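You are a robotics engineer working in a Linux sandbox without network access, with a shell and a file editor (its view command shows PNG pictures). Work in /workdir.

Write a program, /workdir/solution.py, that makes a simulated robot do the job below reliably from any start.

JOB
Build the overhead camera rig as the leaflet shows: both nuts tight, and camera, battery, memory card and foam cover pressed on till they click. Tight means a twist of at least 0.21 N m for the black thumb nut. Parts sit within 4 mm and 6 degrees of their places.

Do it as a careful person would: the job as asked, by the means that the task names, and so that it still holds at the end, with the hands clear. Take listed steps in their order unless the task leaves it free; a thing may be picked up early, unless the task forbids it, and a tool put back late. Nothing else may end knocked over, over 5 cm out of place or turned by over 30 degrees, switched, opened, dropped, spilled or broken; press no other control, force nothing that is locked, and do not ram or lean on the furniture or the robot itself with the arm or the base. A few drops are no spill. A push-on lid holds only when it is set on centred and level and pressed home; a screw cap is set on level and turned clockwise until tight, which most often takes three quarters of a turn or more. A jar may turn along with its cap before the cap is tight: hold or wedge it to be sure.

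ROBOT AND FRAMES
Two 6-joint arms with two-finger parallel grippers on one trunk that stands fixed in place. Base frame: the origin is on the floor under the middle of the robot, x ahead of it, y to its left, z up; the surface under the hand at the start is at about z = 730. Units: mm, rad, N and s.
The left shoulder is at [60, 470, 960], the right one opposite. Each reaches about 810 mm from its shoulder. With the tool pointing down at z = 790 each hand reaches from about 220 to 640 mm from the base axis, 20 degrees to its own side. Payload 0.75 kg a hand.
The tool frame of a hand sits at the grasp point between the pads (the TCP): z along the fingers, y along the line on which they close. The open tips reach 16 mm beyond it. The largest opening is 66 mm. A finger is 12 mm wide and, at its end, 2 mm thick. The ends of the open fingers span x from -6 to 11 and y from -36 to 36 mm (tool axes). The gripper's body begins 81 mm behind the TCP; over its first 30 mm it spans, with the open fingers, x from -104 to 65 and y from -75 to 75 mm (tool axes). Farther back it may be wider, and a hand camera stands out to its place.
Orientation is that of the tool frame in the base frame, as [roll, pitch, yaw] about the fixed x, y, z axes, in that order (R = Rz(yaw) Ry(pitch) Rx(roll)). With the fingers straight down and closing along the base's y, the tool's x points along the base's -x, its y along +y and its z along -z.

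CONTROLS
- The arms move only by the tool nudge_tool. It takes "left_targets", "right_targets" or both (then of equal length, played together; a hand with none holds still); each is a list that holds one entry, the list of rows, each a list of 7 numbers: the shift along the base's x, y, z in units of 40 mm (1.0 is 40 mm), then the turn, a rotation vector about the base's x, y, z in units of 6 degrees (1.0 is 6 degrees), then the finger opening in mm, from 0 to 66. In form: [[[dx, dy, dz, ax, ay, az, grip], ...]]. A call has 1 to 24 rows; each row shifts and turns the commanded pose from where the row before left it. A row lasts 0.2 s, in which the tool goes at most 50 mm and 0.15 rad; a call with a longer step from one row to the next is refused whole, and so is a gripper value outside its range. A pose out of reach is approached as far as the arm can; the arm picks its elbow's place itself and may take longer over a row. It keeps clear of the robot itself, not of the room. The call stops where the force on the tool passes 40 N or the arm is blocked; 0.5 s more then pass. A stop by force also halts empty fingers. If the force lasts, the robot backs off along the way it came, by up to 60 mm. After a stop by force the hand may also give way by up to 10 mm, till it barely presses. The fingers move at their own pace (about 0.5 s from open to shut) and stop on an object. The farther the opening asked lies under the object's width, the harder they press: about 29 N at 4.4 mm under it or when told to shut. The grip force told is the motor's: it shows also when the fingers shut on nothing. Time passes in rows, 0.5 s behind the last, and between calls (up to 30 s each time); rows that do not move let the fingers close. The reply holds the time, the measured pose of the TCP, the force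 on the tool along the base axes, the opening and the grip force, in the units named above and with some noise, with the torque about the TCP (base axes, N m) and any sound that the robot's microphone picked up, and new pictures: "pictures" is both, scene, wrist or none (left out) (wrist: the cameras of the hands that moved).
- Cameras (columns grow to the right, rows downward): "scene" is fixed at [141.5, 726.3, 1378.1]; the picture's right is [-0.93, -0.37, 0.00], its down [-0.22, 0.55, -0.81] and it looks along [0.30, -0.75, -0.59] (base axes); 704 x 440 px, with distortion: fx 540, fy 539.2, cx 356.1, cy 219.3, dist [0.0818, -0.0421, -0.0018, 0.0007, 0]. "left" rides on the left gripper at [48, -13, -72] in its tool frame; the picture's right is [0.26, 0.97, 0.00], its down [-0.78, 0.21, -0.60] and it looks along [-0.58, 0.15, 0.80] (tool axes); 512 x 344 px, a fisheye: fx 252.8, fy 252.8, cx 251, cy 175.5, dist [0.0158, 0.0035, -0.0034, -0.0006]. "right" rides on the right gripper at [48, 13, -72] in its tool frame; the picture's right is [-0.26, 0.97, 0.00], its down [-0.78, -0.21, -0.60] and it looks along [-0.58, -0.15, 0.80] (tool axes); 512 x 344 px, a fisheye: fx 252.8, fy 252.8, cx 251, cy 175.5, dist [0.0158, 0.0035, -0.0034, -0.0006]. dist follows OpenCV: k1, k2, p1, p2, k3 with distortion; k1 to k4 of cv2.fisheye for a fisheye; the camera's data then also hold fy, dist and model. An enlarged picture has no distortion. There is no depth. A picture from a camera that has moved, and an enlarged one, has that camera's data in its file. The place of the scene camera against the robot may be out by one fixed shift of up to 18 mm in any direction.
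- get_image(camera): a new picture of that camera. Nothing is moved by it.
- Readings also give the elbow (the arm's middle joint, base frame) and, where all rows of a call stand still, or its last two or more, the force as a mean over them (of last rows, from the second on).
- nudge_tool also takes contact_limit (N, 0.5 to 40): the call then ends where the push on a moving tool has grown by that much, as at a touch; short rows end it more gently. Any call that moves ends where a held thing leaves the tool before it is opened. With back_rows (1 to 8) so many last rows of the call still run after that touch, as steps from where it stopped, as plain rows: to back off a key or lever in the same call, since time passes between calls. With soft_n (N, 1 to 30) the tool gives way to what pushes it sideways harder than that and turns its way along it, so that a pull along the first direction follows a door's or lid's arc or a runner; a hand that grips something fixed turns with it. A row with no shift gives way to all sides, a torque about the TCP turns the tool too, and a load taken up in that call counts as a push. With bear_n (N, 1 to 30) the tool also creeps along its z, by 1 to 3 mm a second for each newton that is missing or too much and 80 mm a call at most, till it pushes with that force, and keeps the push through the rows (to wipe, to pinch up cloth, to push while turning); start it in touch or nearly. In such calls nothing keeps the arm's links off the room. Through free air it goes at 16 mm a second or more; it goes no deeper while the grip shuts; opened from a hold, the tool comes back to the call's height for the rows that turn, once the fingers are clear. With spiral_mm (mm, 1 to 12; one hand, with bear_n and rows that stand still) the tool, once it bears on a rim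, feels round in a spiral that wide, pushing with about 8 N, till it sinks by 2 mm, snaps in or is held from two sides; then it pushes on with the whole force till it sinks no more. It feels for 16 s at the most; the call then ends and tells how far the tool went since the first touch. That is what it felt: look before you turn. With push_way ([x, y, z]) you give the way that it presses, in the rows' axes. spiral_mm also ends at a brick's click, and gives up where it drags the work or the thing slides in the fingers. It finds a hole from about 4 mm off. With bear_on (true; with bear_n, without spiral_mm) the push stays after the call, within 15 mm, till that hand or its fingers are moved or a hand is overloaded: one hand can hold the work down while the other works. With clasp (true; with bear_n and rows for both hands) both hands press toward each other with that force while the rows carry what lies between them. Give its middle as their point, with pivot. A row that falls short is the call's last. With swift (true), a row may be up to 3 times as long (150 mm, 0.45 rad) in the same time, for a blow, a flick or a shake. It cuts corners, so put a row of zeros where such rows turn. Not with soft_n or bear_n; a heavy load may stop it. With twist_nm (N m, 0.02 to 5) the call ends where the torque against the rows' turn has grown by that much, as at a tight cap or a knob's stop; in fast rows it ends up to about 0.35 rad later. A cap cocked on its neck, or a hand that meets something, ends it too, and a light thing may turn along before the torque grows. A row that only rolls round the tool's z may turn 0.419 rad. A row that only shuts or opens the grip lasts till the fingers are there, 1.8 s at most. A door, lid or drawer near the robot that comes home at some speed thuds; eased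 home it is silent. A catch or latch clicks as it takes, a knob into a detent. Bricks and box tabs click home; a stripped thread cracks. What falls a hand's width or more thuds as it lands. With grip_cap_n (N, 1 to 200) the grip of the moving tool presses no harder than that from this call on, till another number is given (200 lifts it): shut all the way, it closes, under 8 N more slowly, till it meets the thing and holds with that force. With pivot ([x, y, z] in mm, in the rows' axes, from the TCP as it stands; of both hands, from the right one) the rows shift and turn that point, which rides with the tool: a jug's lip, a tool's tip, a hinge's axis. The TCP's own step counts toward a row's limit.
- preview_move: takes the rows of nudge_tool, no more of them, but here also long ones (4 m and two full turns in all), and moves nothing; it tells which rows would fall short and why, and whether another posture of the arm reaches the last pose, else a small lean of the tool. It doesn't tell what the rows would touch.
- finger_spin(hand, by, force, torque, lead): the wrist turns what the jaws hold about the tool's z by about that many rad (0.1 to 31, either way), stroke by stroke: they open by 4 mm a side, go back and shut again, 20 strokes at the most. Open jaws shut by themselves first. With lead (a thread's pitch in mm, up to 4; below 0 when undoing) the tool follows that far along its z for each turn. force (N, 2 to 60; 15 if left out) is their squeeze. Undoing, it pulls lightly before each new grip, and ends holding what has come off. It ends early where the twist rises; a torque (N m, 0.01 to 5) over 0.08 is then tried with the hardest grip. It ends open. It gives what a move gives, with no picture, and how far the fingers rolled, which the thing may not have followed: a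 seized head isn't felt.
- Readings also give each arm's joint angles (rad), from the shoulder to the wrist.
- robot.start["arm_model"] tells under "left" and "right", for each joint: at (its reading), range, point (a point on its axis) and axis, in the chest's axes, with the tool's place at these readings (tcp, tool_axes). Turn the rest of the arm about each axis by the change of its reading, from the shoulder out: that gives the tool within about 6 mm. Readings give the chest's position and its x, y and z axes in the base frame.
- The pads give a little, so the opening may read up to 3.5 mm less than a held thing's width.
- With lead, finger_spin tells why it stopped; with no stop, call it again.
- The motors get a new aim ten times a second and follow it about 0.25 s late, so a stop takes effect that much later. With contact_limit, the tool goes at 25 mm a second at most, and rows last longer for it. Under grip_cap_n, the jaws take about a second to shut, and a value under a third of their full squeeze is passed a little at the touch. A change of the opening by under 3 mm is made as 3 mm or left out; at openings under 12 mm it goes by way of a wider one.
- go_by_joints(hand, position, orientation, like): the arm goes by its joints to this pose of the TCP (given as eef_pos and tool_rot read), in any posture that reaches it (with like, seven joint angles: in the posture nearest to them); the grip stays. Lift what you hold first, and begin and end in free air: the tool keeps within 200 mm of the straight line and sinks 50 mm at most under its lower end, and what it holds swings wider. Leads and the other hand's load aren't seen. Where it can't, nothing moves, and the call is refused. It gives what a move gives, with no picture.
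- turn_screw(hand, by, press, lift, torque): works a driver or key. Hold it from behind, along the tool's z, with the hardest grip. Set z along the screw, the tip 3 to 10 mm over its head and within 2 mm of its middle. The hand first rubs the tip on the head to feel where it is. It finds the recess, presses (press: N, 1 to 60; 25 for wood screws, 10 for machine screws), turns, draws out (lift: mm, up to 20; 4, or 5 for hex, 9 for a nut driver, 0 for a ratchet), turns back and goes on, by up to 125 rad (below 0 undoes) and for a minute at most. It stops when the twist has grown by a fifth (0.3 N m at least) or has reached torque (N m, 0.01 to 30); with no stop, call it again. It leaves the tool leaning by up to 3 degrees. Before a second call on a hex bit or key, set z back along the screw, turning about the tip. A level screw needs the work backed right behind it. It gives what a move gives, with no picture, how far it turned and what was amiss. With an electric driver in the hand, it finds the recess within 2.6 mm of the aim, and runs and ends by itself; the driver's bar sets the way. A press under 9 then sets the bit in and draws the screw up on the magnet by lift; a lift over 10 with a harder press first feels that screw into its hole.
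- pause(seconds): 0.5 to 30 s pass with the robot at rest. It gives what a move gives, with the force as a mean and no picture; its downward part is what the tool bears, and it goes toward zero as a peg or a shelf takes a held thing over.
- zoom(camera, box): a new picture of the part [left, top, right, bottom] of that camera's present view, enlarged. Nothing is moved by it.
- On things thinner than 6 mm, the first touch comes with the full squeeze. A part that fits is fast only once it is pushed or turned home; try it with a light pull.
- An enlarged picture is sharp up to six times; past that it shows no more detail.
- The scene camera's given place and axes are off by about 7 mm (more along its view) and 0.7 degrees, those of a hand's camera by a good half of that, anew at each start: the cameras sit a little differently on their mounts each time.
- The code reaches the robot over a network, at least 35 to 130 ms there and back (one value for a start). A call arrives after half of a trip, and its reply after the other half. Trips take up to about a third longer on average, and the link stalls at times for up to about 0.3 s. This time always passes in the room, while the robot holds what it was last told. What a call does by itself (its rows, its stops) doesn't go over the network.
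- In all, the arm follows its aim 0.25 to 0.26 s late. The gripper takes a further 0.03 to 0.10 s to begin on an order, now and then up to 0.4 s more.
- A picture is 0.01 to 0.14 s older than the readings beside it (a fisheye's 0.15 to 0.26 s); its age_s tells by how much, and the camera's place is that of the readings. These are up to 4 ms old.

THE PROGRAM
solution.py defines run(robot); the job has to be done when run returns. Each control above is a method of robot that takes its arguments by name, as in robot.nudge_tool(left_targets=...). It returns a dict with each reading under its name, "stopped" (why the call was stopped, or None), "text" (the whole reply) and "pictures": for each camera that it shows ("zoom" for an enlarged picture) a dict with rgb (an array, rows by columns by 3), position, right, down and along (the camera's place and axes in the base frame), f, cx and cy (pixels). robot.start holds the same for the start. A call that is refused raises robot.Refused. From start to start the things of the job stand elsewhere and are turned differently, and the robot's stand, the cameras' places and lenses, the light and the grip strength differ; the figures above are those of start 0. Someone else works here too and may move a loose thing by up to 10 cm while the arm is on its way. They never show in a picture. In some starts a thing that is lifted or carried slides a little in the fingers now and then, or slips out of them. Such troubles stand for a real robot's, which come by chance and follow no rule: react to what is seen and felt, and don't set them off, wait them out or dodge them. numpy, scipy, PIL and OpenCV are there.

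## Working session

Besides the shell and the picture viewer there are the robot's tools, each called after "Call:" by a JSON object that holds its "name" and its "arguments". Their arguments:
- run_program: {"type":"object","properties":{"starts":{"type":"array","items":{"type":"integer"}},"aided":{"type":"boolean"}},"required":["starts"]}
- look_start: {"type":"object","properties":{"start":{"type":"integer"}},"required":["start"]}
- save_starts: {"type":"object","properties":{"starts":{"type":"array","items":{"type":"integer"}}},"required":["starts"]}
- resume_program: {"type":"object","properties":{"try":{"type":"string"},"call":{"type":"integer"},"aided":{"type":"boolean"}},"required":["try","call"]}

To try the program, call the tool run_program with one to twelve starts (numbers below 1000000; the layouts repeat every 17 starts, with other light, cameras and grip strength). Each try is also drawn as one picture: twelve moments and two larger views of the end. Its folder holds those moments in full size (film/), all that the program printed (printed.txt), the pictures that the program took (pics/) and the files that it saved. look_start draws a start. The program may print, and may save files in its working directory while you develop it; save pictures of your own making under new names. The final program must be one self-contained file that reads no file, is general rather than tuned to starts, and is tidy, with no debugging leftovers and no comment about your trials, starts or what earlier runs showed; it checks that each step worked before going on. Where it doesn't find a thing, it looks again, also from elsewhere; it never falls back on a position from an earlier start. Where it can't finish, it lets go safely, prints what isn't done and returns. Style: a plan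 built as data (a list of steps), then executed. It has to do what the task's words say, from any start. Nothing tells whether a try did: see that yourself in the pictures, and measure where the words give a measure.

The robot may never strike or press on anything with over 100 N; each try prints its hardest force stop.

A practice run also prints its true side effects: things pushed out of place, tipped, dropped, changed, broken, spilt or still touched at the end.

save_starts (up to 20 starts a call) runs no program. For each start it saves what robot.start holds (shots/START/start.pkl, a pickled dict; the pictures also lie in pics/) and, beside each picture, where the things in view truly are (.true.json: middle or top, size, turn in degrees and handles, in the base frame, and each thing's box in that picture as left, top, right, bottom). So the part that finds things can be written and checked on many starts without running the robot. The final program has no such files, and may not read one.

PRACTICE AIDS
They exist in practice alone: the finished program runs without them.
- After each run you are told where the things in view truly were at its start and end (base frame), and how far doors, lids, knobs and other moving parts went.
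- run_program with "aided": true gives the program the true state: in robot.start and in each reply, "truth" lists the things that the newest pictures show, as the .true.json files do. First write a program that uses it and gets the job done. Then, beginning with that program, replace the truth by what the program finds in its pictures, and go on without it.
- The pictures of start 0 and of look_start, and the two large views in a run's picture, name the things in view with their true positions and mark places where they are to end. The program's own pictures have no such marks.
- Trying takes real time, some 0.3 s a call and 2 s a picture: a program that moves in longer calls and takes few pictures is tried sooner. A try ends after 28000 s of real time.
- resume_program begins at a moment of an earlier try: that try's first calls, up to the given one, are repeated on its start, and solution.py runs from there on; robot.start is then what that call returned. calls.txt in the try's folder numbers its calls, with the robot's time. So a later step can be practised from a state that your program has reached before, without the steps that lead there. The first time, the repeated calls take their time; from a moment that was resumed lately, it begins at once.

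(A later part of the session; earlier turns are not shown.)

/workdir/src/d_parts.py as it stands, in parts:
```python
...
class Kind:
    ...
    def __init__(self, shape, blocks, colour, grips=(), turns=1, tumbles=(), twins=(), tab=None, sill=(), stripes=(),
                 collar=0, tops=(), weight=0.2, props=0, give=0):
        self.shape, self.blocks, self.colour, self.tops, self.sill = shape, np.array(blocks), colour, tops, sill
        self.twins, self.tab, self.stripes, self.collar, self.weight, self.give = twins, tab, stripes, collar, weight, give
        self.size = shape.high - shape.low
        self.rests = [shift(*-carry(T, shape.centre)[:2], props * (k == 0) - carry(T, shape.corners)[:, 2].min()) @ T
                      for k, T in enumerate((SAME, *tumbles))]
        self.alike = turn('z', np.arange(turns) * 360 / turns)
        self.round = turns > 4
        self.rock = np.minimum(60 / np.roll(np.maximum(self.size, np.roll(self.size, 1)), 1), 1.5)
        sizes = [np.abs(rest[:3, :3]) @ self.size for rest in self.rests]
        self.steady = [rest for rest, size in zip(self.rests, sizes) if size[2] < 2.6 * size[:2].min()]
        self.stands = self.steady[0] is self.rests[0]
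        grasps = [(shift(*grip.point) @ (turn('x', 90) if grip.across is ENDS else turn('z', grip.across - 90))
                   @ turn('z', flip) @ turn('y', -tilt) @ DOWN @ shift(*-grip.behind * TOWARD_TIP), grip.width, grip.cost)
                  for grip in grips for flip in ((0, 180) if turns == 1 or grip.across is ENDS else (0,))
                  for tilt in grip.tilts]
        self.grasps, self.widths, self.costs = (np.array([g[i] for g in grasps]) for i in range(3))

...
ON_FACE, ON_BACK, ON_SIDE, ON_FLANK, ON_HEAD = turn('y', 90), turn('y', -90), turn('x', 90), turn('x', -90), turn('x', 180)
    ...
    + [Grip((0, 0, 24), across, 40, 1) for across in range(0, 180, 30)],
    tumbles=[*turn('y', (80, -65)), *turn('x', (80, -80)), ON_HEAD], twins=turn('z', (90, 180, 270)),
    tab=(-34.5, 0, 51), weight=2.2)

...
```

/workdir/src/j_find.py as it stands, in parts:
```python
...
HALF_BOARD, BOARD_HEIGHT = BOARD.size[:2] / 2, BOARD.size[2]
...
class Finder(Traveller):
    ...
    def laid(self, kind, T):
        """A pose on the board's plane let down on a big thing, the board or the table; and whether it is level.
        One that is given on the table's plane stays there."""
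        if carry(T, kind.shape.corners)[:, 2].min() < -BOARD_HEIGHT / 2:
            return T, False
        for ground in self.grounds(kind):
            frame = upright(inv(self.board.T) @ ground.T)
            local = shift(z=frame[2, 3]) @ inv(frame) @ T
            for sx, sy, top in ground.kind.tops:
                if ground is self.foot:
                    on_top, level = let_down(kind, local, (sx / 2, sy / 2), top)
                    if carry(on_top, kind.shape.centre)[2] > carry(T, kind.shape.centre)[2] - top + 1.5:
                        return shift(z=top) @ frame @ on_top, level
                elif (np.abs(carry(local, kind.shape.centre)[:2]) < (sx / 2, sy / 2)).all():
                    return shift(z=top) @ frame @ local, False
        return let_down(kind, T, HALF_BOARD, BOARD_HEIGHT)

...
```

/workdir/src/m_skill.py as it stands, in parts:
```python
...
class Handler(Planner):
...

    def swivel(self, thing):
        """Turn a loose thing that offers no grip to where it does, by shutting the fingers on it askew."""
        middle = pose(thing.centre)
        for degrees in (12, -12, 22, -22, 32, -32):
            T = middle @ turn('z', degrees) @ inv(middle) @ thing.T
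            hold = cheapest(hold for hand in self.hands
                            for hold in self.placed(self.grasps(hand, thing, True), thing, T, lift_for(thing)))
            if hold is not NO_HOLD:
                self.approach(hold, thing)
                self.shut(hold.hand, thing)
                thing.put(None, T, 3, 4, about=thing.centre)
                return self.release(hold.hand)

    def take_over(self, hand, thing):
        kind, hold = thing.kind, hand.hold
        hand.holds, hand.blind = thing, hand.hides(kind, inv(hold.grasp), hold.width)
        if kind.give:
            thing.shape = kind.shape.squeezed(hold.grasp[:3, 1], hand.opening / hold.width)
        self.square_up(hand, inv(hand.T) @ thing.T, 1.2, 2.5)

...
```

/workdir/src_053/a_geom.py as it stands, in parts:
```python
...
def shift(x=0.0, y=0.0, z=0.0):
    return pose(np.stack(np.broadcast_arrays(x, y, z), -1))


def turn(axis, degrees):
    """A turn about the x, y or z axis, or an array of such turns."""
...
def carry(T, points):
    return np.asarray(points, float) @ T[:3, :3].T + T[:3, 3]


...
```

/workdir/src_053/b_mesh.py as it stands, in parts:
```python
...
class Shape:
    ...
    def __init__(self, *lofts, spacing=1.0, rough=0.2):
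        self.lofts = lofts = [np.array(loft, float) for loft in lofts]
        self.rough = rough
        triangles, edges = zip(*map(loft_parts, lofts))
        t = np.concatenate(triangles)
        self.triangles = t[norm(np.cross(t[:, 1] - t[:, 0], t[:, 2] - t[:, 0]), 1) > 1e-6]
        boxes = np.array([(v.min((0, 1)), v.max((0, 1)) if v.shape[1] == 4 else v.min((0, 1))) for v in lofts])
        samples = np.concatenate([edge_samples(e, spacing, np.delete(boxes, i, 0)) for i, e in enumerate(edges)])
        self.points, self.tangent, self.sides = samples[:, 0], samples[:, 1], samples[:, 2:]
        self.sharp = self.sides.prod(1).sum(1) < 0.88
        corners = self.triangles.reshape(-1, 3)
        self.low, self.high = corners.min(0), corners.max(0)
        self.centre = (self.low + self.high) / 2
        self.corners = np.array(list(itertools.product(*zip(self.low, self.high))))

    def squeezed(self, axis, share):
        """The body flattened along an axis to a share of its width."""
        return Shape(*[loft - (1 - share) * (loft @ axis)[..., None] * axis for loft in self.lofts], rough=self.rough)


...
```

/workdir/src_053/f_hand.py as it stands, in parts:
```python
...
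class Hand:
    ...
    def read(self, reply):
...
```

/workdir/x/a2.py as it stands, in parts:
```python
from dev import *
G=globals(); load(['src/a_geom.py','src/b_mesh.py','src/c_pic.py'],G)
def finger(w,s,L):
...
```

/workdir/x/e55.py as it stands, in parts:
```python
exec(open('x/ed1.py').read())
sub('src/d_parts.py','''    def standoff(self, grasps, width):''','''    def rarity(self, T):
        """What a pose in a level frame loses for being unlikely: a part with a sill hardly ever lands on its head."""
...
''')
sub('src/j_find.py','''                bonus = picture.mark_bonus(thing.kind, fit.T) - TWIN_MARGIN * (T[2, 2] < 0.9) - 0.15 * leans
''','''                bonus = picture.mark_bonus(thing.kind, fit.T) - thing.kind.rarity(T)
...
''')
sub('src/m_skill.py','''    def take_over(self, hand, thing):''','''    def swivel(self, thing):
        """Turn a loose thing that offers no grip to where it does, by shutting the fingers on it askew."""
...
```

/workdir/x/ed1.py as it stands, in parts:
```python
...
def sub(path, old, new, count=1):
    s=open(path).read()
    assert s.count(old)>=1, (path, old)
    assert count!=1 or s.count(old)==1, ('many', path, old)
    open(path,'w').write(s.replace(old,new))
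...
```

```bash
cd /workdir; cat src/n_fit.py src/y_steps.py src/z_run.py
```

```text
# ---------------------------------------------------------------- putting parts in

HOVER, SEATED = 12.0, 4.5
BEST_PLACE = (495, -45)
THREAD, PITCH, TEST_STROKE = 7.0, 1.25, 45
# Twists in N m: one at which a nut may have come down, and the 0.21 that is asked for with the arm's friction on top.
SNUG, TIGHT = 0.2, 0.29


def footing(bases):
    """The frame in which a part's place is given: its base, or the line from one post's top to the other's."""
    if len(bases) == 1:
        return bases[0].T
    left, right = (carry(base.T, (0, 0, POST_LENGTH)) for base in bases)
    return pose((left + right) / 2) @ turn('z', np.degrees(np.arctan2(right[0] - left[0], left[1] - right[1])))


class Seat:
    """Where a held part is to go: a pose on its bases, reached along their upright axis."""

    def __init__(self, step, bases, thing, hold):
        self.step, self.bases, self.thing, self.hand = step, bases, thing, hold.hand
        self.local = pose(step.place[:3, 3], (inv(footing(bases)) @ hold.T)[:3, :3])
        self.drift = np.zeros(2)
        self.ends = np.array([(0, s * POST_Y, 0) for s in SIDES] if len(bases) > 1 else [(0, 0, 0)], float)

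    def pose(self, height=0.0):
        return footing(self.bases) @ shift(z=height) @ self.local

    def tool(self, height):
        return shift(*self.drift) @ self.pose(height) @ inv(self.thing.local)

    @property
    def height(self):
        return (inv(self.pose()) @ self.thing.T)[2, 3]

    @property
    def mouths(self):
        """Where the part first meets its bases."""
        return carry(self.pose(self.step.depth), self.ends)

    def error(self):
        """How far the part's ends are off their axes, and how far it is turned, in degrees."""
        off = inv(self.pose()) @ self.thing.T
        return (norm((carry(off, self.ends) - self.ends)[:, :2], 1).max(),
                lean_of(off) if self.thing.kind.round else np.degrees(norm(rotvec(off))))


class Fitter(Handler):
    """Lines parts up by sight and slides them home by feel."""

    def __init__(self, robot):
        super().__init__(robot)
        self.built, self.last = {}, None

    def bases(self, step):
        return [self.built[name] for name in step.bases]

    def post_watch(self, seat, hold):
        """Bring the free hand's camera to see the mouth from across the holding hand's view."""
        hand, eye = seat.hand, self.other(seat.hand)
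        mouth = min(seat.mouths, key=lambda point: norm(point - eye.shoulder))
        view = unit((mouth - hand.camera.T[:3, 3]) * (1, 1, 0))
        path = hand.blocks_at(hold.q, WIDEST).reshape(-1, 8, 3)
        q = self.viewpoint(eye, mouth + (0, 0, 4), 170, lambda cameras: 1.5 * np.abs(cameras[:, :3, 2] @ view)
                           + 2 * np.abs(cameras[:, 2, 2] + 0.35), (seat.thing, *seat.bases), path)
        if q is None:
            return self.park(eye)
        eye.grip = WIDEST
        self.travel(eye, q)
        return eye

    def watch(self, seat, eye):
        """Sight the part and its bases from both hands."""
        things, seen = [seat.thing, *seat.bases], []
        for hand, mouth in itertools.product(filter(None, (seat.hand, eye)), seat.mouths):
            near = [t for t in self.things if t.built and t not in things and norm(t.centre - mouth) < 130]
            points = np.r_[around(mouth, 32), around(seat.hand.T[:3, 3], 22)]
            seen.append(self.look(hand, things + near, points))
        for thing, results in zip(things, zip(*seen)):
            if False in results and True not in results:
                thing.doubt(1.5, 1.5)
                if thing.built:
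                    self.foot.doubt((4, 4, 0), (0, 0, 1.5))
                    self.relocate(self.foot)
                raise Trouble('the %s is not as it was thought to be' % thing.name)

    def line_up(self, seat, eye):
        """Hold the part square over the mouth, a little above it."""
        step, seat.drift = seat.step, np.zeros(2)
        for k, height in enumerate((7, 5, 3.5, 3, 3, 3)):
            self.glide({seat.hand: seat.tool(step.depth + height)}, 6)
            if k < 2:
                self.watch(seat, eye)
            mm, degrees = seat.error()
            if k > 0 and mm < 0.5 * step.leeway and degrees < 1:
                return

    def lowest(self, seat):
        """How low the part can be brought before the fingers, once open, would touch something."""
        hand, heights = seat.hand, np.arange(seat.step.short + GRIP_ERROR, -3.1, -1)
        tools = np.array([seat.tool(height) for height in heights])
        room = clearance(spread_blocks(tools, finger_blocks(opening_for(hand.hold.width))), self.obstacles())
        return heights[np.minimum.accumulate(room) > 0.5].min(initial=heights[0])

    def wiggle(self, seat):
        """Bear lightly on the part where it sticks and move it round in a spiral; True if it sinks."""
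        hand, stuck = seat.hand, seat.height
        push = np.array([0, 0, -3.5]), seat.pose(stuck)[:3, 3]
        turns = np.arange(7) * 2 * np.pi / 7
        for radius in (1.5, 2.7, 4):
            self.lead(hand, hand.q, [shift(radius * np.cos(a), radius * np.sin(a)) @ seat.tool(stuck) for a in turns]
                      + [seat.tool(stuck)], push=push)
            if seat.height < stuck - 2:
                return True
        return False

    def slide_in(self, seat):
        """Lower the part, by small steps at the mouth, and wiggle it where it sticks; True if it gets far enough."""
        hand, step = seat.hand, seat.step
        q, height, snags = hand.q, seat.height, 0
        low = self.lowest(seat)
        enough = max(low, 0) + step.catch
        while height > low and (step.finish == 'rest' or seat.height > enough):
            height = max(height - (3.5 if height > step.depth - 10 else 20), low)
            q = self.lead(hand, q, [seat.tool(height)])
            if seat.height < step.depth - 8:
                seat.drift = 0.6 * (seat.thing.T - seat.pose(seat.height))[:2, 3]
            if seat.height > enough and (seat.height > height + 4 or height == low):
                snags += 1
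                if snags > 3 or not self.wiggle(seat):
                    return False
                q, height = hand.q, seat.height
        return seat.height < enough

    def press_home(self, seat):
        """Push straight down, ever harder, till the part clicks; the hand is righted as far as it gives way."""
        hand, trim, righting, calm = seat.hand, np.zeros(3), np.zeros(6), seat.hand.force * (1, 1, 0)
        direction = unit(np.r_[0.005 * (seat.bases[0].T[:2, 3] - seat.pose()[:2, 3]), -1])
        try:
            for newtons in range(6, 32, 3):
                if self.clicked:
                    break
                q = hand.line(moved(seat.tool(seat.height), righting), 99)[-1]
                self.play({hand: [hand.command(q, (newtons * direction + trim, seat.thing.centre))]}, 3)
                trim += 0.4 * (newtons * direction + hand.force - 0.5 * calm) * (1, 1, 0.5)
                askew = gap(hand.T, seat.tool(seat.height))[3:]
                righting[3:] += 0.8 * unit(askew) * max(norm(askew) - 0.018, 0)
        except Stopped:
            pass
        hand.way = np.zeros(6)
        self.play({hand: [hand.command(hand.q, (3 * direction, seat.thing.centre))]}, 1)
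        return self.clicked

    def stroke(self, seat, hold, height, angles, degrees, wait, **limits):
        """Move the hand round the nut between two angles, by so many degrees a row, after some rows for the fingers."""
        angles = np.r_[angles[:1] * wait, np.linspace(*angles, int(np.ptp(angles) / degrees) + 2)[1:]]
        self.lead(seat.hand, seat.hand.q, seat.pose(height) @ turn('z', angles) @ hold.grasp, 40, **limits)

    def twist(self, seat, hold, height, start, end, testing):
        """Grip the nut and turn it; gives the angle reached and the twist borne, SNUG if the stroke went astray."""
        hand, axis = seat.hand, seat.pose(height)
        hand.grip = hold.width - 8
        try:
            self.stroke(seat, hold, height - 1.5, [start, end], 4 if testing else 8, 3, twist_nm=1.0)
        except Stopped:
            return yaw_of(inv(axis) @ hand.T @ inv(hold.grasp)), SNUG
        if not hand.gripping:
            raise Trouble('the fingers did not shut on the %s' % seat.thing.name)
        astray = norm((hand.T @ inv(hold.grasp) - axis)[:2, 3]) > 6
        return end, max(hand.moment[2] + np.cross((hand.T - axis)[:3, 3], hand.force)[2] / 1000, SNUG * astray)

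    def tighten(self, step):
        """Screw a nut down by long strokes, then by short ones till it is seen to be down and has twice been tight.
        The strokes end at chance angles, since the twist that the fingers pass on varies with the nut's facets."""
        bases = self.bases(step)
        nut = next(thing for thing in self.things if thing.kind is step.kind and thing.parent is bases[0])
        hold = self.turning_hold(nut, footing(bases) @ step.place, THREAD)
        if hold is NO_HOLD:
            raise Trouble('no way is seen to turn the %s' % nut.name)
        hand, seat, (first, last) = hold.hand, Seat(step, bases, nut, hold), self.swing(hold, nut)
        self.park(self.other(hand))
        self.approach(hold._replace(T=seat.pose(seat.height)), nut)
        hand.way_out.insert(0, hand.T)
        height, start, testing, tight = np.clip(seat.height, 0, THREAD), 0, False, 0
        for count in range(10 + int(10 * 360 / max(first - last, 20))):
            end = max(start - TEST_STROKE, last) if testing else last
            end += self.chance.uniform(0, min((start - end) / 2.5, 20))
            height = max(height - 0.9 * PITCH * (start - end) / 360, 0)
            end, borne = self.twist(seat, hold, height, start, end, testing)
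            testing, tight = borne >= SNUG, tight + (borne > TIGHT)
            start, hand.grip = min(first, TEST_STROKE / 2) if testing else first, hold.width + 12
            if testing:
                self.set_grip(hand, hand.grip)
            self.stroke(seat, hold, height, [end, start], 8, 1)
            hand.learn(hand.q - 2 * STILL * hand.way)
            nut.put(bases[0], seat.pose(height), (0.3, 0.3, 1.5), 0.5)
            if count % 6 == 0 or tight > 1:
                self.watch(seat, None)
                if tight > 1 and seat.height < 3:
                    nut.put(bases[0], seat.pose(), 0.4, 0.5)
                    self.unsettle(bases)
                    self.built[step.name] = nut
                    return self.back_out(hand)
                height, tight = np.clip((height + seat.height) / 2, 0, THREAD), tight * (seat.height < 3)
        raise Trouble('the %s does not get tight' % nut.name)

    def seen_height(self, thing, base, place, lookers):
        """How high above its place on the base the thing is seen; None if it does not show there."""
        pictures = [(hand, self.snap(hand, carry(place, thing.kind.shape.corners), 20)) for hand in lookers]
        worth = {}
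        for height in (0, 8, 16, 24):
            thing.put(base, shift(z=height) @ place, (0.8, 0.8, 2.5), thing.kind.rock)
            fits = filter(None, (self.match(hand, picture, thing) for hand, picture in pictures))
            worth[height] = np.mean([fit.score for fit in fits] or [0]) - 0.1 * (height > 0)
        thing.put(base, shift(z=max(worth, key=worth.get)) @ place, (0.8, 0.8, 2.5), thing.kind.rock)
        seen = []
        for hand, picture in pictures:
            self.sight(hand, picture, base)
            seen.append(self.sight(hand, picture, thing))
        return (inv(base.T) @ thing.T)[2, 3] - (inv(base.T) @ place)[2, 3] if any(seen) else None

    def check_seat(self, step, thing, place, lookers=(), clicked=False):
        """Make sure by sight that a part that no hand holds sits in its place, and note it as built."""
        base = self.bases(step)[0]
        height = self.seen_height(thing, base, base.T @ place, lookers)
        for hand in () if clicked else self.hands:
            if (height is None or height > SEATED) and self.face(hand, thing):
                height = self.seen_height(thing, base, base.T @ place, [hand])
        if not clicked and height is None:
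            self.lose(thing)
            raise Trouble('the %s does not show in its place' % step.name)
        thing.known = True
        if not clicked and (height > SEATED or step.finish == 'click'):
            thing.lift = max(step.depth - height, 0) + HOVER
            raise Trouble('the %s sticks %.0f mm above its place' % (step.name, height))
        thing.put(base, base.T @ place, (0.8, 0.8, 0.4), thing.kind.rock)
        thing.name, thing.built, self.built[step.name] = step.name, True, thing

    def insert(self, step, thing, hold):
        hand = hold.hand
        seat = Seat(step, self.bases(step), thing, hold)
        self.travel(hand, hold.q[-3], hold.q)
        eye = self.post_watch(seat, hold)
        for _ in range(5):
            self.confirm_hold(hand, eye)
            self.watch(seat, eye)
            self.line_up(seat, eye)
            hand.way_out, self.clicked = [seat.tool(step.depth + HOVER)], False
            done = self.slide_in(seat) and (
                self.press_home(seat) if step.finish == 'click' else self.look(hand, [thing]) != [False])
            self.unsettle(seat.bases)
            if done:
                break
            self.back_out(hand)
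        else:
            raise Trouble('the %s does not go in' % thing.name)
        thing.put(seat.bases[0], footing(seat.bases) @ step.place, (0.6, 0.6, 4), 1.5)
        place = thing.local
        self.release(hand)
        self.unsettle(seat.bases)
        self.check_seat(step, thing, place, list(filter(None, (hand, eye))), step.finish == 'click')

    def unsettle(self, bases):
        """A touch may have shifted the bases in their own seats, and the foot on the board."""
        self.foot.doubt((1, 1, 0), (0, 0, 0.4))
        for base in bases:
            while base is not self.foot:
                base.doubt((0.3, 0.3, 0), (0.5, 0.5, 0.8))
                base = base.parent

    def mount(self, step):
        """Bring a part of the step's kind to its place, regrasping it as often as it takes."""
        bases = self.bases(step)
        for moves in range(8):
            spare = [t for t in self.things if t.kind is step.kind and not t.built]
            held = [t for t in spare if t.parent in self.hands]
            missing = [t for t in spare if not self.find(t)]
            seat, rise = shift(z=step.short) @ footing(bases) @ step.place, step.depth + HOVER - step.short
            if missing and norm((missing[0].T - seat)[:2, 3]) < 15:
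                return self.check_seat(step, missing[0], inv(bases[0].T) @ footing(bases) @ step.place)
            if missing:
                raise Trouble('the %s is nowhere to be seen' % missing[0].name)
            best = (np.inf,)
            for thing in held or sorted(spare, key=lambda t: (t is not self.last, -t.centre[1])):
                plan = (*self.plan(thing, seat, rise, REGRASP + moves), thing)
                best = min(best, plan, key=lambda plan: plan[0])
                if best[0] < 9:
                    break
            if np.isinf(best[0]):
                for thing in spare:
                    if thing.parent is None:
                        self.reconsider(thing)
                        if self.setbacks > 2:
                            self.swivel(thing)
                break
            _, action, holds, self.last = best
            if action == 'insert':
                return self.insert(step, self.last, *holds)
            skills = {'pick': self.pick, 'pass': self.hand_over, 'set down': self.set_down, 'lay aside': self.lay_aside}
            skills[action](self.last, *holds)
        raise Trouble('no way is seen to bring the %s to its place' % step.name)

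    def draw_foot(self):
        """Draw the foot, by both its sockets, some way toward the place that the arms reach best."""
        foot = self.foot
        self.built['foot'], foot.built = foot, True
        shifts = np.array([shift(-r * np.cos(a), -r * np.sin(a)) for r in (20, 30, 40) for a in np.radians([0, 15, 30, 45])])
        room = clearance(spread_blocks(shifts @ foot.T, FOOT.blocks + (0, 0, 2)), self.obstacles([foot, self.board]))
        gain = norm(foot.T[:2, 3] - BEST_PLACE) - norm((shifts @ foot.T)[:, :2, 3] - BEST_PLACE, 1) - 99 * (room < 8)
        if gain.max() < 15:
            return
        move, holds = shifts[gain.argmax()], []
        for hand in self.hands:
            own = [hold for hold in self.placed(self.grasps(hand, foot), foot, foot.T, 0)
                   if (inv(foot.T) @ hold.T @ hold.grasp)[1, 3] * hand.sign > 0]
            holds.append(cheapest(self.placed(own, foot, move @ foot.T, 0)).before)
        if None in holds:
            return
        for hold in holds:
            self.approach(hold, foot)
        for hold in holds:
            self.shut(hold.hand, foot)
        starts = [hand.T for hand in self.hands]
        self.glide({hand: shift(z=2) @ move @ hand.T for hand in self.hands}, 5, free=False)
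        went = np.mean([hand.T[:2, 3] - T[:2, 3] for hand, T in zip(self.hands, starts)], 0)
        foot.local = shift(*went) @ foot.local
        foot.doubt((3, 3, 0), (0, 0, 1))
        for hand in self.hands:
            self.release(hand)
        for hand in self.hands:
            self.look(hand, [foot])


# ---------------------------------------------------------------- the plan

# A part, what it goes on and where it sits there, how far it slides in, how far off the axis it still finds its way,
# how it is made fast, how far above its seat it may stop sliding, and how far above its seat it is let go.
Step = namedtuple('Step', 'name kind bases place depth leeway finish catch short', defaults=('rest', 4.0, 0.0))

BOTH = (('left', 1), ('right', -1))
PLAN = [
    *[Step(side + ' post', POST, ['foot'], shift(0, s * POST_Y, 10), 45, 2) for side, s in BOTH],
    *[Step(side + ' sleeve', SLEEVE, [side + ' post'], shift(z=45), 169, 3, short=4) for side, s in BOTH],
    *[Step(side + ' light panel', PANEL, [side + ' post'], shift(z=81) @ turn('z', -90 * s), 133, 3, short=4)
      for side, s in BOTH],
    *[Step(side + ' diffuser', DIFFUSER, [side + ' light panel'], shift(40.3, 0, 3), 47, 1.6, short=12)
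      for side, s in BOTH],
    Step('bridge', BRIDGE, ['left post', 'right post'], SAME, 24, 3),
    *[step for side, s in BOTH for step in (
        Step(side + ' nut', NUT, [side + ' post'], shift(z=POST_LENGTH + 8 + THREAD), 16 - THREAD, 2),
        Step('tightening of the %s nut' % side, NUT, [side + ' post'], shift(z=POST_LENGTH + 8), 16, 2, 'screw'))],
    Step('lens', LENS, ['bridge'], shift(z=-38), 50, 2, short=7),
    Step('camera', CAMERA, ['lens'], shift(z=55), 8, 1.6, 'click', 5.5),
    Step('memory card', CARD, ['camera'], shift(0, CARD_Y, 26), 16, 1, 'click', 11),
    Step('battery', BATTERY, ['camera'], shift(0, BATTERY_Y, 21), 21, 1, 'click', 17),
    Step('microphone', MIC, ['bridge'], shift(0, MIC_Y, 8), 18, 2),
    Step('foam cover', FOAM, ['microphone'], shift(z=50.5), 25.5, 2, 'click', 18),
]


ATTEMPTS = 12


def carry_out(rig, action, *arguments):
    """Do one step, and after a trouble try it again from a fresh look."""
    for attempt in range(ATTEMPTS):
        try:
            rig.recover(attempt)
            return action(*arguments)
        except (Trouble, rig.robot.Refused) as trouble:
            print('trouble:', trouble)
    raise Lost('the trouble does not end')


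def run(robot):
    rig = Fitter(robot)
    try:
        carry_out(rig, rig.survey)
        carry_out(rig, rig.draw_foot)
        for step in PLAN:
            carry_out(rig, rig.tighten if step.finish == 'screw' else rig.mount, step)
        print('The rig is built.')
    except Lost as reason:
        print('Stopped: %s. Not done: %s.' % (reason, ', '.join(step.name for step in PLAN if step.name not in rig.built)))
    with contextlib.suppress(Lost):
        carry_out(rig, rig.withdraw)
```

```bash
cd /workdir; cat > x/e_final1.py <<'EOF'
exec(open('x/ed1.py').read())
sub('src/b_mesh.py', """        corners = self.triangles.reshape(-1, 3)
        self.low, self.high = corners.min(0), corners.max(0)
""", """        self.vertices = np.unique(self.triangles.reshape(-1, 3), axis=0)
        self.low, self.high = self.vertices.min(0), self.vertices.max(0)
""")
sub('src/b_mesh.py', """    def squeezed(self, axis, share):""", """    def bottom(self, T):
        return carry(T, self.vertices)[:, 2].min()

    def squeezed(self, axis, share):""")
sub('src/d_parts.py', """        self.rests = [shift(*-carry(T, shape.centre)[:2], props * (k == 0) - carry(T, shape.corners)[:, 2].min()) @ T
""", """        self.rests = [shift(*-carry(T, shape.centre)[:2], props * (k == 0) - shape.bottom(T)) @ T
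""")
sub('src/j_find.py', "if carry(T, kind.shape.corners)[:, 2].min() < -BOARD_HEIGHT / 2:", "if kind.shape.bottom(T) < -BOARD_HEIGHT / 2:")
sub('src/d_parts.py', "tumbles=[*turn('y', (80, -65)), *turn('x', (80, -80)), ON_HEAD], twins=turn('z', (90, 180, 270)),\n    tab=(-34.5, 0, 51), weight=2.2)",
 "tumbles=[turn('y', 80), *turn('y', -69) @ turn('z', (30, -30)), *turn('x', (80, -80)), ON_HEAD],\n    twins=turn('z', (90, 180, 270)), tab=(-34.5, 0, 51), weight=2.2)")
s = open('src/m_skill.py').read()
a = s.index('    def swivel(self, thing):'); b = s.index('    def take_over(self')
open('src/m_skill.py', 'w').write(s[:a] + s[b:])
sub('src/n_fit.py', """                        if self.setbacks > 2:
                            self.swivel(thing)
""", "")
EOF
./py x/e_final1.py; ./py build.py; cat x/t_lens.py; time ./py x/t_lens.py
```

```text
exec(open('x/cal.py').read())
import time
d='runs/053_start159'
r=Replay(d,Fitter); w=r.w=state(d,15,Fitter); w.robot=r
t=[t for t in w.things if t.kind is LENS][0]; w.lose(t); st=PLAN[13]
rows=[x for x in r.R if x[1]!='lag']
n_done=0
for i,x in enumerate(rows):
    if x[0]<=725: continue
    if x[0]>770: break
    if x[1]!='view': w.take(dict(x[3],text='')); fresh=True; continue
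    if not fresh or x[0]<731 or x[2]!='right': continue
    fresh=False; r.n=x[0]; r.more=[]
    for q in rows[i+1:]:
        if q[1]!='view': break
        r.more.append(q[0])
    h=w.right; pic=w.snap(h); w.lose(t)
    for u in (w.bridge,w.foot): w.sight(h,pic,u,SURE_FIT)
    j=w.judge(h,pic,t,[(T,None) for T in w.guesses(h,pic,t,LENS.steady)],True)
    ok=w.search(h,pic,t,True)
    print(x[0],r.more,['%.2f/%.2f%s'%(a,f.score,'L'*l) for a,T,f,l in j[:3]],ok,t.centre.round(),round(lean_of(t.T)),t.T[2,:3].round(2),flush=True)
    if ok and n_done<1:
        n_done+=1; t0=time.time(); w.setbacks=1
        p=w.plan(t,shift(z=st.short)@footing(w.bases(st))@st.place,st.depth+HOVER-st.short,REGRASP); print('plan',p[:2],hs(p[2]),time.time()-t0)
731 [] ['0.82/0.68', '0.68/0.69L', '0.45/0.48'] True [ 465. -270.  767.] 69 [0.81 0.47 0.36]
plan (np.float64(5.159435796963983), 'pick') 27,59,180/-37/1.4 (1) 0.7488048076629639
733 [] ['0.44/0.51', '0.38/0.43', '0.38/0.44'] False [ 465. -270.  767.] 69 [0.81 0.47 0.36]
735 [736] ['0.67/0.56', '0.58/0.59L', '0.38/0.43'] True [ 466. -270.  767.] 69 [0.81 0.47 0.36]
738 [] ['0.18/0.46', '-0.01/0.43L'] False [ 466. -270.  767.] 69 [0.81 0.47 0.36]
740 [] ['0.18/0.54', '0.09/0.34', '0.06/0.59L'] False [ 466. -270.  767.] 69 [0.81 0.47 0.36]
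742 [] ['0.80/0.70', '0.70/0.63', '0.66/0.70L'] True [ 466. -268.  767.] 69 [0.81 0.47 0.36]
756 [] ['0.42/0.51', '0.40/0.45', '0.34/0.42'] False [ 466. -268.  767.] 69 [0.81 0.47 0.36]
758 [] ['0.70/0.62', '0.59/0.64L', '0.36/0.45'] True [ 465. -270.  767.] 69 [0.81 0.47 0.36]
760 [] ['0.46/0.60', '0.36/0.62L', '0.34/0.50'] False [ 465. -270.  767.] 69 [0.81 0.47 0.36]
762 [763] ['0.73/0.60', '0.58/0.43', '0.55/0.59L'] True [ 465. -269.  770.] 69 [0.8  0.48 0.35]
765 [] ['0.52/0.56', '0.46/0.50', '0.44/0.52'] False [ 465. -269.  770.] 69 [0.8  0.48 0.35]
768 [] ['0.74/0.67', '0.72/0.66', '0.66/0.61'] True [ 465. -268.  767.] 69 [0.81 0.47 0.36]
real	1m44.052s
user	1m41.631s
sys	0m0.299s
```

```bash
cd /workdir; cat src/k_plan.py; grep -n "def upright" -A8 src/a_geom.py
```

```text
# ---------------------------------------------------------------- choosing how to grip

FINGER_ROOM, GRIP_ERROR = 8.0, 3.0
REGRASP, DETOUR = 2.5, 50

# A hand that holds a thing by a grasp, firm or makeshift, and comes in from so far back. T is the thing's pose, turned
# to suit the grasp; q holds the postures at the stations, and before is the same hold where the thing was earlier.
Hold = namedtuple('Hold', 'cost hand grasp width back firm T q before', defaults=[None] * 8)
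NO_HOLD = Hold(np.inf)


def cheapest(holds):
    return min(holds, key=lambda hold: hold.cost, default=NO_HOLD)


def opening_for(width):
    return min(width + 2 * FINGER_ROOM, WIDEST)


def lift_for(thing):
    return 25.0 if thing.parent is None else thing.lift


def stations(tools, rise, back):
    """The tool's poses on the way up from a grasp, and last the one from which it comes in or to which it backs off."""
    heights = np.linspace(0, rise, int(rise / 30) + 2)
    return np.stack([shift(z=h) @ tools for h in heights] + [tools @ shift(z=-back / 2), tools @ shift(z=-back)], -3)


class Planner(Finder):
    """Chooses grasps that serve both where a thing lies and where it goes, with a regrasp between if need be."""

    def grasps(self, hand, thing, makeshifts=False):
        """The holds, not yet placed anywhere, that leave the thing itself clear of the gripper.
        After setbacks their costs are shaken, so that other ones get a turn."""
        kind, holds = thing.kind, []
        usable = (kind.costs < MAKESHIFT) | makeshifts
        for width in np.unique(kind.widths[usable]):
            k = np.flatnonzero((kind.widths == width) & usable)
            tool = np.concatenate([finger_blocks(width + 4), hand.body])
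            room = np.min([clearance(spread_blocks(kind.grasps[k] @ shift(z=-back), tool), kind.blocks)
                           for back in (0, 20, 40)], 0)
            k = k[room > 1]
            for cost, grasp, back in zip(kind.costs[k], kind.grasps[k], kind.standoff(kind.grasps[k], width)):
                extra = 0.8 * hand.hides(kind, inv(grasp), width) + self.chance.uniform(0, 0.5 * max(self.setbacks - 1, 0))
                holds.append(Hold(cost + extra, hand, grasp, width, back, cost < MAKESHIFT))
        return holds

    def reach(self, hand, tools, rise, back):
        """The postures along the stations of each tool pose, for either bend of the wrist, and their strain."""
        qs = hand.angles(stations(tools, rise, back)).swapaxes(-2, -3)
        cost = strain(qs)
        cost = 0.5 * (cost.max(-1) + cost[..., 0]) + hand.unease(qs[..., 0, :])
        cost[np.abs(qs - qs[..., :1, :]).max((-1, -2)) > 1.3] = np.inf
        lowest = (tools[..., 2, :3] @ hand.body.reshape(-1, 3).T).min(-1) + tools[..., 2, 3]
        cost[lowest < TABLE_Z + 4] = np.inf
        return cost, qs

    def placed(self, holds, thing, T, rise, graze=0):
        """Those of one hand's holds that work with the thing at the pose T, each at its best posture.
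        The fingers may graze other things by so many mm."""
        if not holds:
            return []
        hand, poses = holds[0].hand, T @ thing.kind.alike
        cost, qs = self.reach(hand, poses @ np.array([hold.grasp for hold in holds])[:, None], rise,
                              np.array([hold.back for hold in holds])[:, None])
        cost, qs = cost.reshape(len(holds), -1), qs.reshape(len(holds), -1, *qs.shape[-2:])
        widths, fixed = np.array([hold.width for hold in holds]), self.obstacles([thing])
        best, choice = np.full(len(holds), np.inf), np.zeros(len(holds), int)
        for trial in np.argsort(cost, 1).T[:20]:
            pending = np.flatnonzero(cost[np.arange(len(holds)), trial] < best - 0.1)
            for width in np.unique(widths[pending]):
                k = pending[widths[pending] == width]
                blocks = hand.blocks_at(qs[k, trial[k]], opening_for(width))
                room = np.minimum(clearance(blocks[:, :8], fixed), clearance(blocks[:, 8:], fixed) / 2 - 1 - graze)
                room = room.reshape(len(k), -1).min(1)
                tightness = np.where(room > 1, 3 / np.maximum(room, 1), 5 - 2 * room) - 3 / 14
                total = np.where(room > 1 - graze, cost[k, trial[k]] + tightness, np.inf)
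                choice[k] = np.where(total < best[k], trial[k], choice[k])
                best[k] = np.minimum(best[k], total)
        return [hold._replace(cost=hold.cost + best[i], T=poses[choice[i] // 2], q=qs[i, choice[i]], before=hold)
                for i, hold in enumerate(holds) if np.isfinite(best[i])]

    def swing(self, hold, thing):
        """The turns about its upright axis, in degrees, between which the hand can go with the thing."""
        hand, angles = hold.hand, np.arange(-90, 91, 6)
        qs = hand.angles(hold.T @ turn('z', angles) @ hold.grasp)[:, int(hold.q[0][4] < 0)]
        blocks, fixed = hand.blocks_at(qs, opening_for(hold.width)), self.obstacles([thing])
        free = (strain(qs) < 4) & (clearance(blocks[:, :8], fixed) > 1) & (clearance(blocks[:, 8:], fixed) > 10)
        free[1:] &= np.abs(np.diff(qs, axis=0)).max(1) < 0.3
        barred = angles[~free]
        return max(barred[barred > 0].min(initial=96) - 6, 0), min(barred[barred < 0].max(initial=-96) + 6, 0)

    def turning_hold(self, thing, seat, rise):
        """The best hold for screwing the thing down to its seat: one with long strokes, and as nearly from above as may be."""
        holds = [hold for hand in self.hands for hold in self.placed(self.grasps(hand, thing), thing, seat, rise)]
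        extras = [(120 / (np.ptp(self.swing(hold, thing)) + 1)) ** 2 + 2 * hold.grasp[2, 2] for hold in holds]
        return cheapest(hold._replace(cost=hold.cost + extra) for hold, extra in zip(holds, extras))

    def hopes(self, holds, thing, poses):
        """For each pose of the thing a lower bound of the cost of any of one hand's holds there."""
        if not holds:
            return np.full(len(poses), np.inf)
        alike = thing.kind.alike[::max(len(thing.kind.alike) // 8, 1)]
        tools = poses[:, None, None] @ alike[:, None] @ np.array([hold.grasp for hold in holds])
        return (strain(holds[0].hand.angles(tools)).min(-1) + [hold.cost for hold in holds]).min((1, 2))

    def spots(self, thing, rests):
        """Poses of the thing, in the given rests, on free parts of the board and of the foot's plate."""
        radius = max(norm((rest[:3, :3] @ thing.kind.size)[:2]) for rest in rests) / 2
        on_board = [self.board.T @ shift(x, y) for x in np.arange(-165 + radius, 150, 24) for y in np.arange(-324, 325, 36)]
        on_foot = [self.foot.T @ shift(x, y, PLATE) for x in (radius - 54, 0) for y in (-70, -35, 0, 35, 70)]
        places = np.array(on_board + on_foot)
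        pad = np.array([block(2 * radius + 10, 2 * radius + 10, 3, 60)])
        places = places[clearance(spread_blocks(places, pad), self.obstacles([thing])) > 0]
        return (places[:, None] @ np.concatenate([thing.kind.headings(rest, 30) for rest in rests])).reshape(-1, 4, 4)

    def meetings(self, thing, rests):
        """Poses in the air over the board, turned like the given rests, where one hand may pass the thing to the other."""
        x = self.board.T[0, 3]
        places = np.array([shift(x + dx, y, z) for dx in (-110, -50) for y in (-70, 0, 70) for z in (820, 900, 1000)])
        poses = (places[:, None] @ np.concatenate([thing.kind.headings(rest, 22.5) for rest in rests])).reshape(-1, 4, 4)
        return poses[clearance(spread_blocks(poses, thing.kind.blocks), self.obstacles([thing])) > 25]

    def pairs(self, gives, takes):
        """The cheapest pair of holds by which two hands can have the thing at once."""
        def blocks(hold):
            return hold.hand.blocks_at(hold.q[[0, -2, -1]], opening_for(hold.width))

        best = (NO_HOLD, NO_HOLD)
        if not gives or not takes:
            return best
        costs, bodies = np.array([take.cost for take in takes]), np.array([blocks(take) for take in takes])
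        tools = np.array([take.T @ take.grasp for take in takes])
        for give in sorted(gives, key=lambda hold: hold.cost):
            tool = give.T @ give.grasp
            apart = (norm(tools[:, :3, 3] - tool[:3, 3], 1) > 24) | (np.abs(tools[:, :3, 1] @ tool[:3, 1]) < 0.3)
            k = np.flatnonzero(apart & (give.cost + costs + 0.6 < best[0].cost + best[1].cost))
            room, body = np.full(len(k), FAR), blocks(give)
            for mine, theirs in ((0, 0), (0, 1), (1, 0), (0, 2), (2, 0)):
                room = np.minimum(room, clearance(bodies[k, theirs], body[mine]))
                k, room = k[room > 3], room[room > 3]
            total = costs[k] + 15 / room
            if len(k) and give.cost + total.min() < best[0].cost + best[1].cost:
                best = (give, takes[k[total.argmin()]]._replace(cost=total.min()))
        return best

    def regrasp(self, thing, firsts, lasts, bound, penalty):
        """The cheapest way, under the bound, from one of the first holds to one of the last:
        the hold that leaves the thing, the one that takes it again, and whether they meet in the air."""
        firsts, lasts = ({hand: sorted((h for h in holds if h.hand is hand), key=lambda hold: hold.cost)[:90]
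                          for hand in self.hands} for holds in (firsts, lasts))
        kind, best = thing.kind, (NO_HOLD, NO_HOLD, False)
        options = [(False, kind.rests[:1], 0), (True, kind.rests[:1], 2)] if kind.stands else [(True, kind.rests[:1], 0)]
        for in_air, rests, extra in options + [(True, kind.rests[1:], 6)] * (len(kind.rests) > 1):
            extra += penalty
            if extra + cheapest(sum(firsts.values(), [])).cost + cheapest(sum(lasts.values(), [])).cost > bound:
                continue
            poses = self.meetings(thing, rests) if in_air else self.spots(thing, rests)
            hope = {(i, hand): self.hopes(holds[hand], thing, poses)
                    for i, holds in enumerate((firsts, lasts)) for hand in self.hands}
            ways = [(hope[0, a][k] + hope[1, b][k] + extra, poses[k], a, b) for k in range(len(poses))
                    for a in self.hands for b in self.hands if a is not b or not in_air]
            ways.sort(key=lambda way: way[0] + 0.6 * self.chance.random())
            fruitful = 0
            for least, T, a, b in ways[:40 if in_air else 250]:
                if least < bound - 0.1 and fruitful < 6:
                    takes = self.placed(lasts[b], thing, T, 25)
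                    gives = self.placed(firsts[a], thing, T, 25) if takes else []
                    give, take = self.pairs(gives, takes) if in_air else (cheapest(gives), cheapest(takes))
                    fruitful += give.cost + take.cost < 5
                    if give.cost + take.cost + extra < bound:
                        bound, best = give.cost + take.cost + extra, (give, take, in_air)
        return bound, best

    def detour(self, thing, firsts, firm, lasts):
        """A regrasp to one of the firm holds, if possible to one from which a further regrasp leads to one of the last."""
        for _ in range(8):
            others = [hold._replace(cost=hold.cost + self.chance.uniform(0, 2) + max(hold.grasp[2, 2], 0)) for hold in firm]
            cost, (give, take, in_air) = self.regrasp(thing, firsts, others, np.inf, DETOUR)
            if not in_air or self.regrasp(thing, [take.before], lasts, DETOUR, 0)[0] < DETOUR:
                break
        return cost, (give, take, in_air)

    def plan(self, thing, seat, rise, penalty):
        """The cost of bringing the thing to the seat, and the next thing to do for it: 'pick', 'insert' or
        'set down' with a hold, or 'pass' with two. A hold that is already taken may be a little too deep.
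        Where one regrasp is not enough, it takes a detour, and failing that the thing is laid aside."""
        holder = thing.parent if thing.parent in self.hands else None
        grasps = {hand: self.grasps(hand, thing, self.setbacks > 0) for hand in self.hands}
        firm = [hold for hand in self.hands for hold in grasps[hand] if hold.firm]

        def serving(holds, *place):
            return [hold for hand in self.hands for hold in self.placed([h for h in holds if h.hand is hand], thing, *place)]

        if holder:
            firsts = [holder.hold._replace(cost=0.0, grasp=inv(thing.local))]
        else:
            firsts = serving(sum(grasps.values(), []), thing.T, lift_for(thing), min(self.setbacks, 4) * (thing.parent is None))
        spare = GRIP_ERROR if holder else 0
        direct = cheapest(serving([first for first in firsts if first.firm], shift(z=spare) @ seat, rise - spare))
        cost, give = direct.cost, NO_HOLD
        if cost > penalty + 1:
            lasts = serving(firm, seat, rise)
            if not firsts or not lasts:
                return np.inf, None, ()
            cost, (give, take, in_air) = self.regrasp(thing, firsts, lasts, cost, penalty)
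        if np.isinf(cost):
            cost, (give, take, in_air) = self.detour(thing, firsts, firm, lasts)
        if np.isinf(cost) and holder:
            return 2 * DETOUR, 'lay aside', [holder]
        if np.isinf(cost):
            anyhow = min(firsts, key=lambda hold: hold.cost + self.chance.uniform(0, 4))
            return 2 * DETOUR if self.setbacks > 2 else np.inf, 'pick', [anyhow]
        if not holder:
            return cost, 'pick', [(direct if give is NO_HOLD else give).before]
        if give is NO_HOLD:
            return cost, 'insert', [direct]
        return (cost, 'pass', [give, take]) if in_air else (cost, 'set down', [give])
80:def upright(T):
81-    return pose(T[:3, 3]) @ turn('z', yaw_of(T))
82-
83-
84-def norm(v, axis=None):
85-    return np.linalg.norm(v, axis=axis)
86-
87-
88-def unit(v):
```

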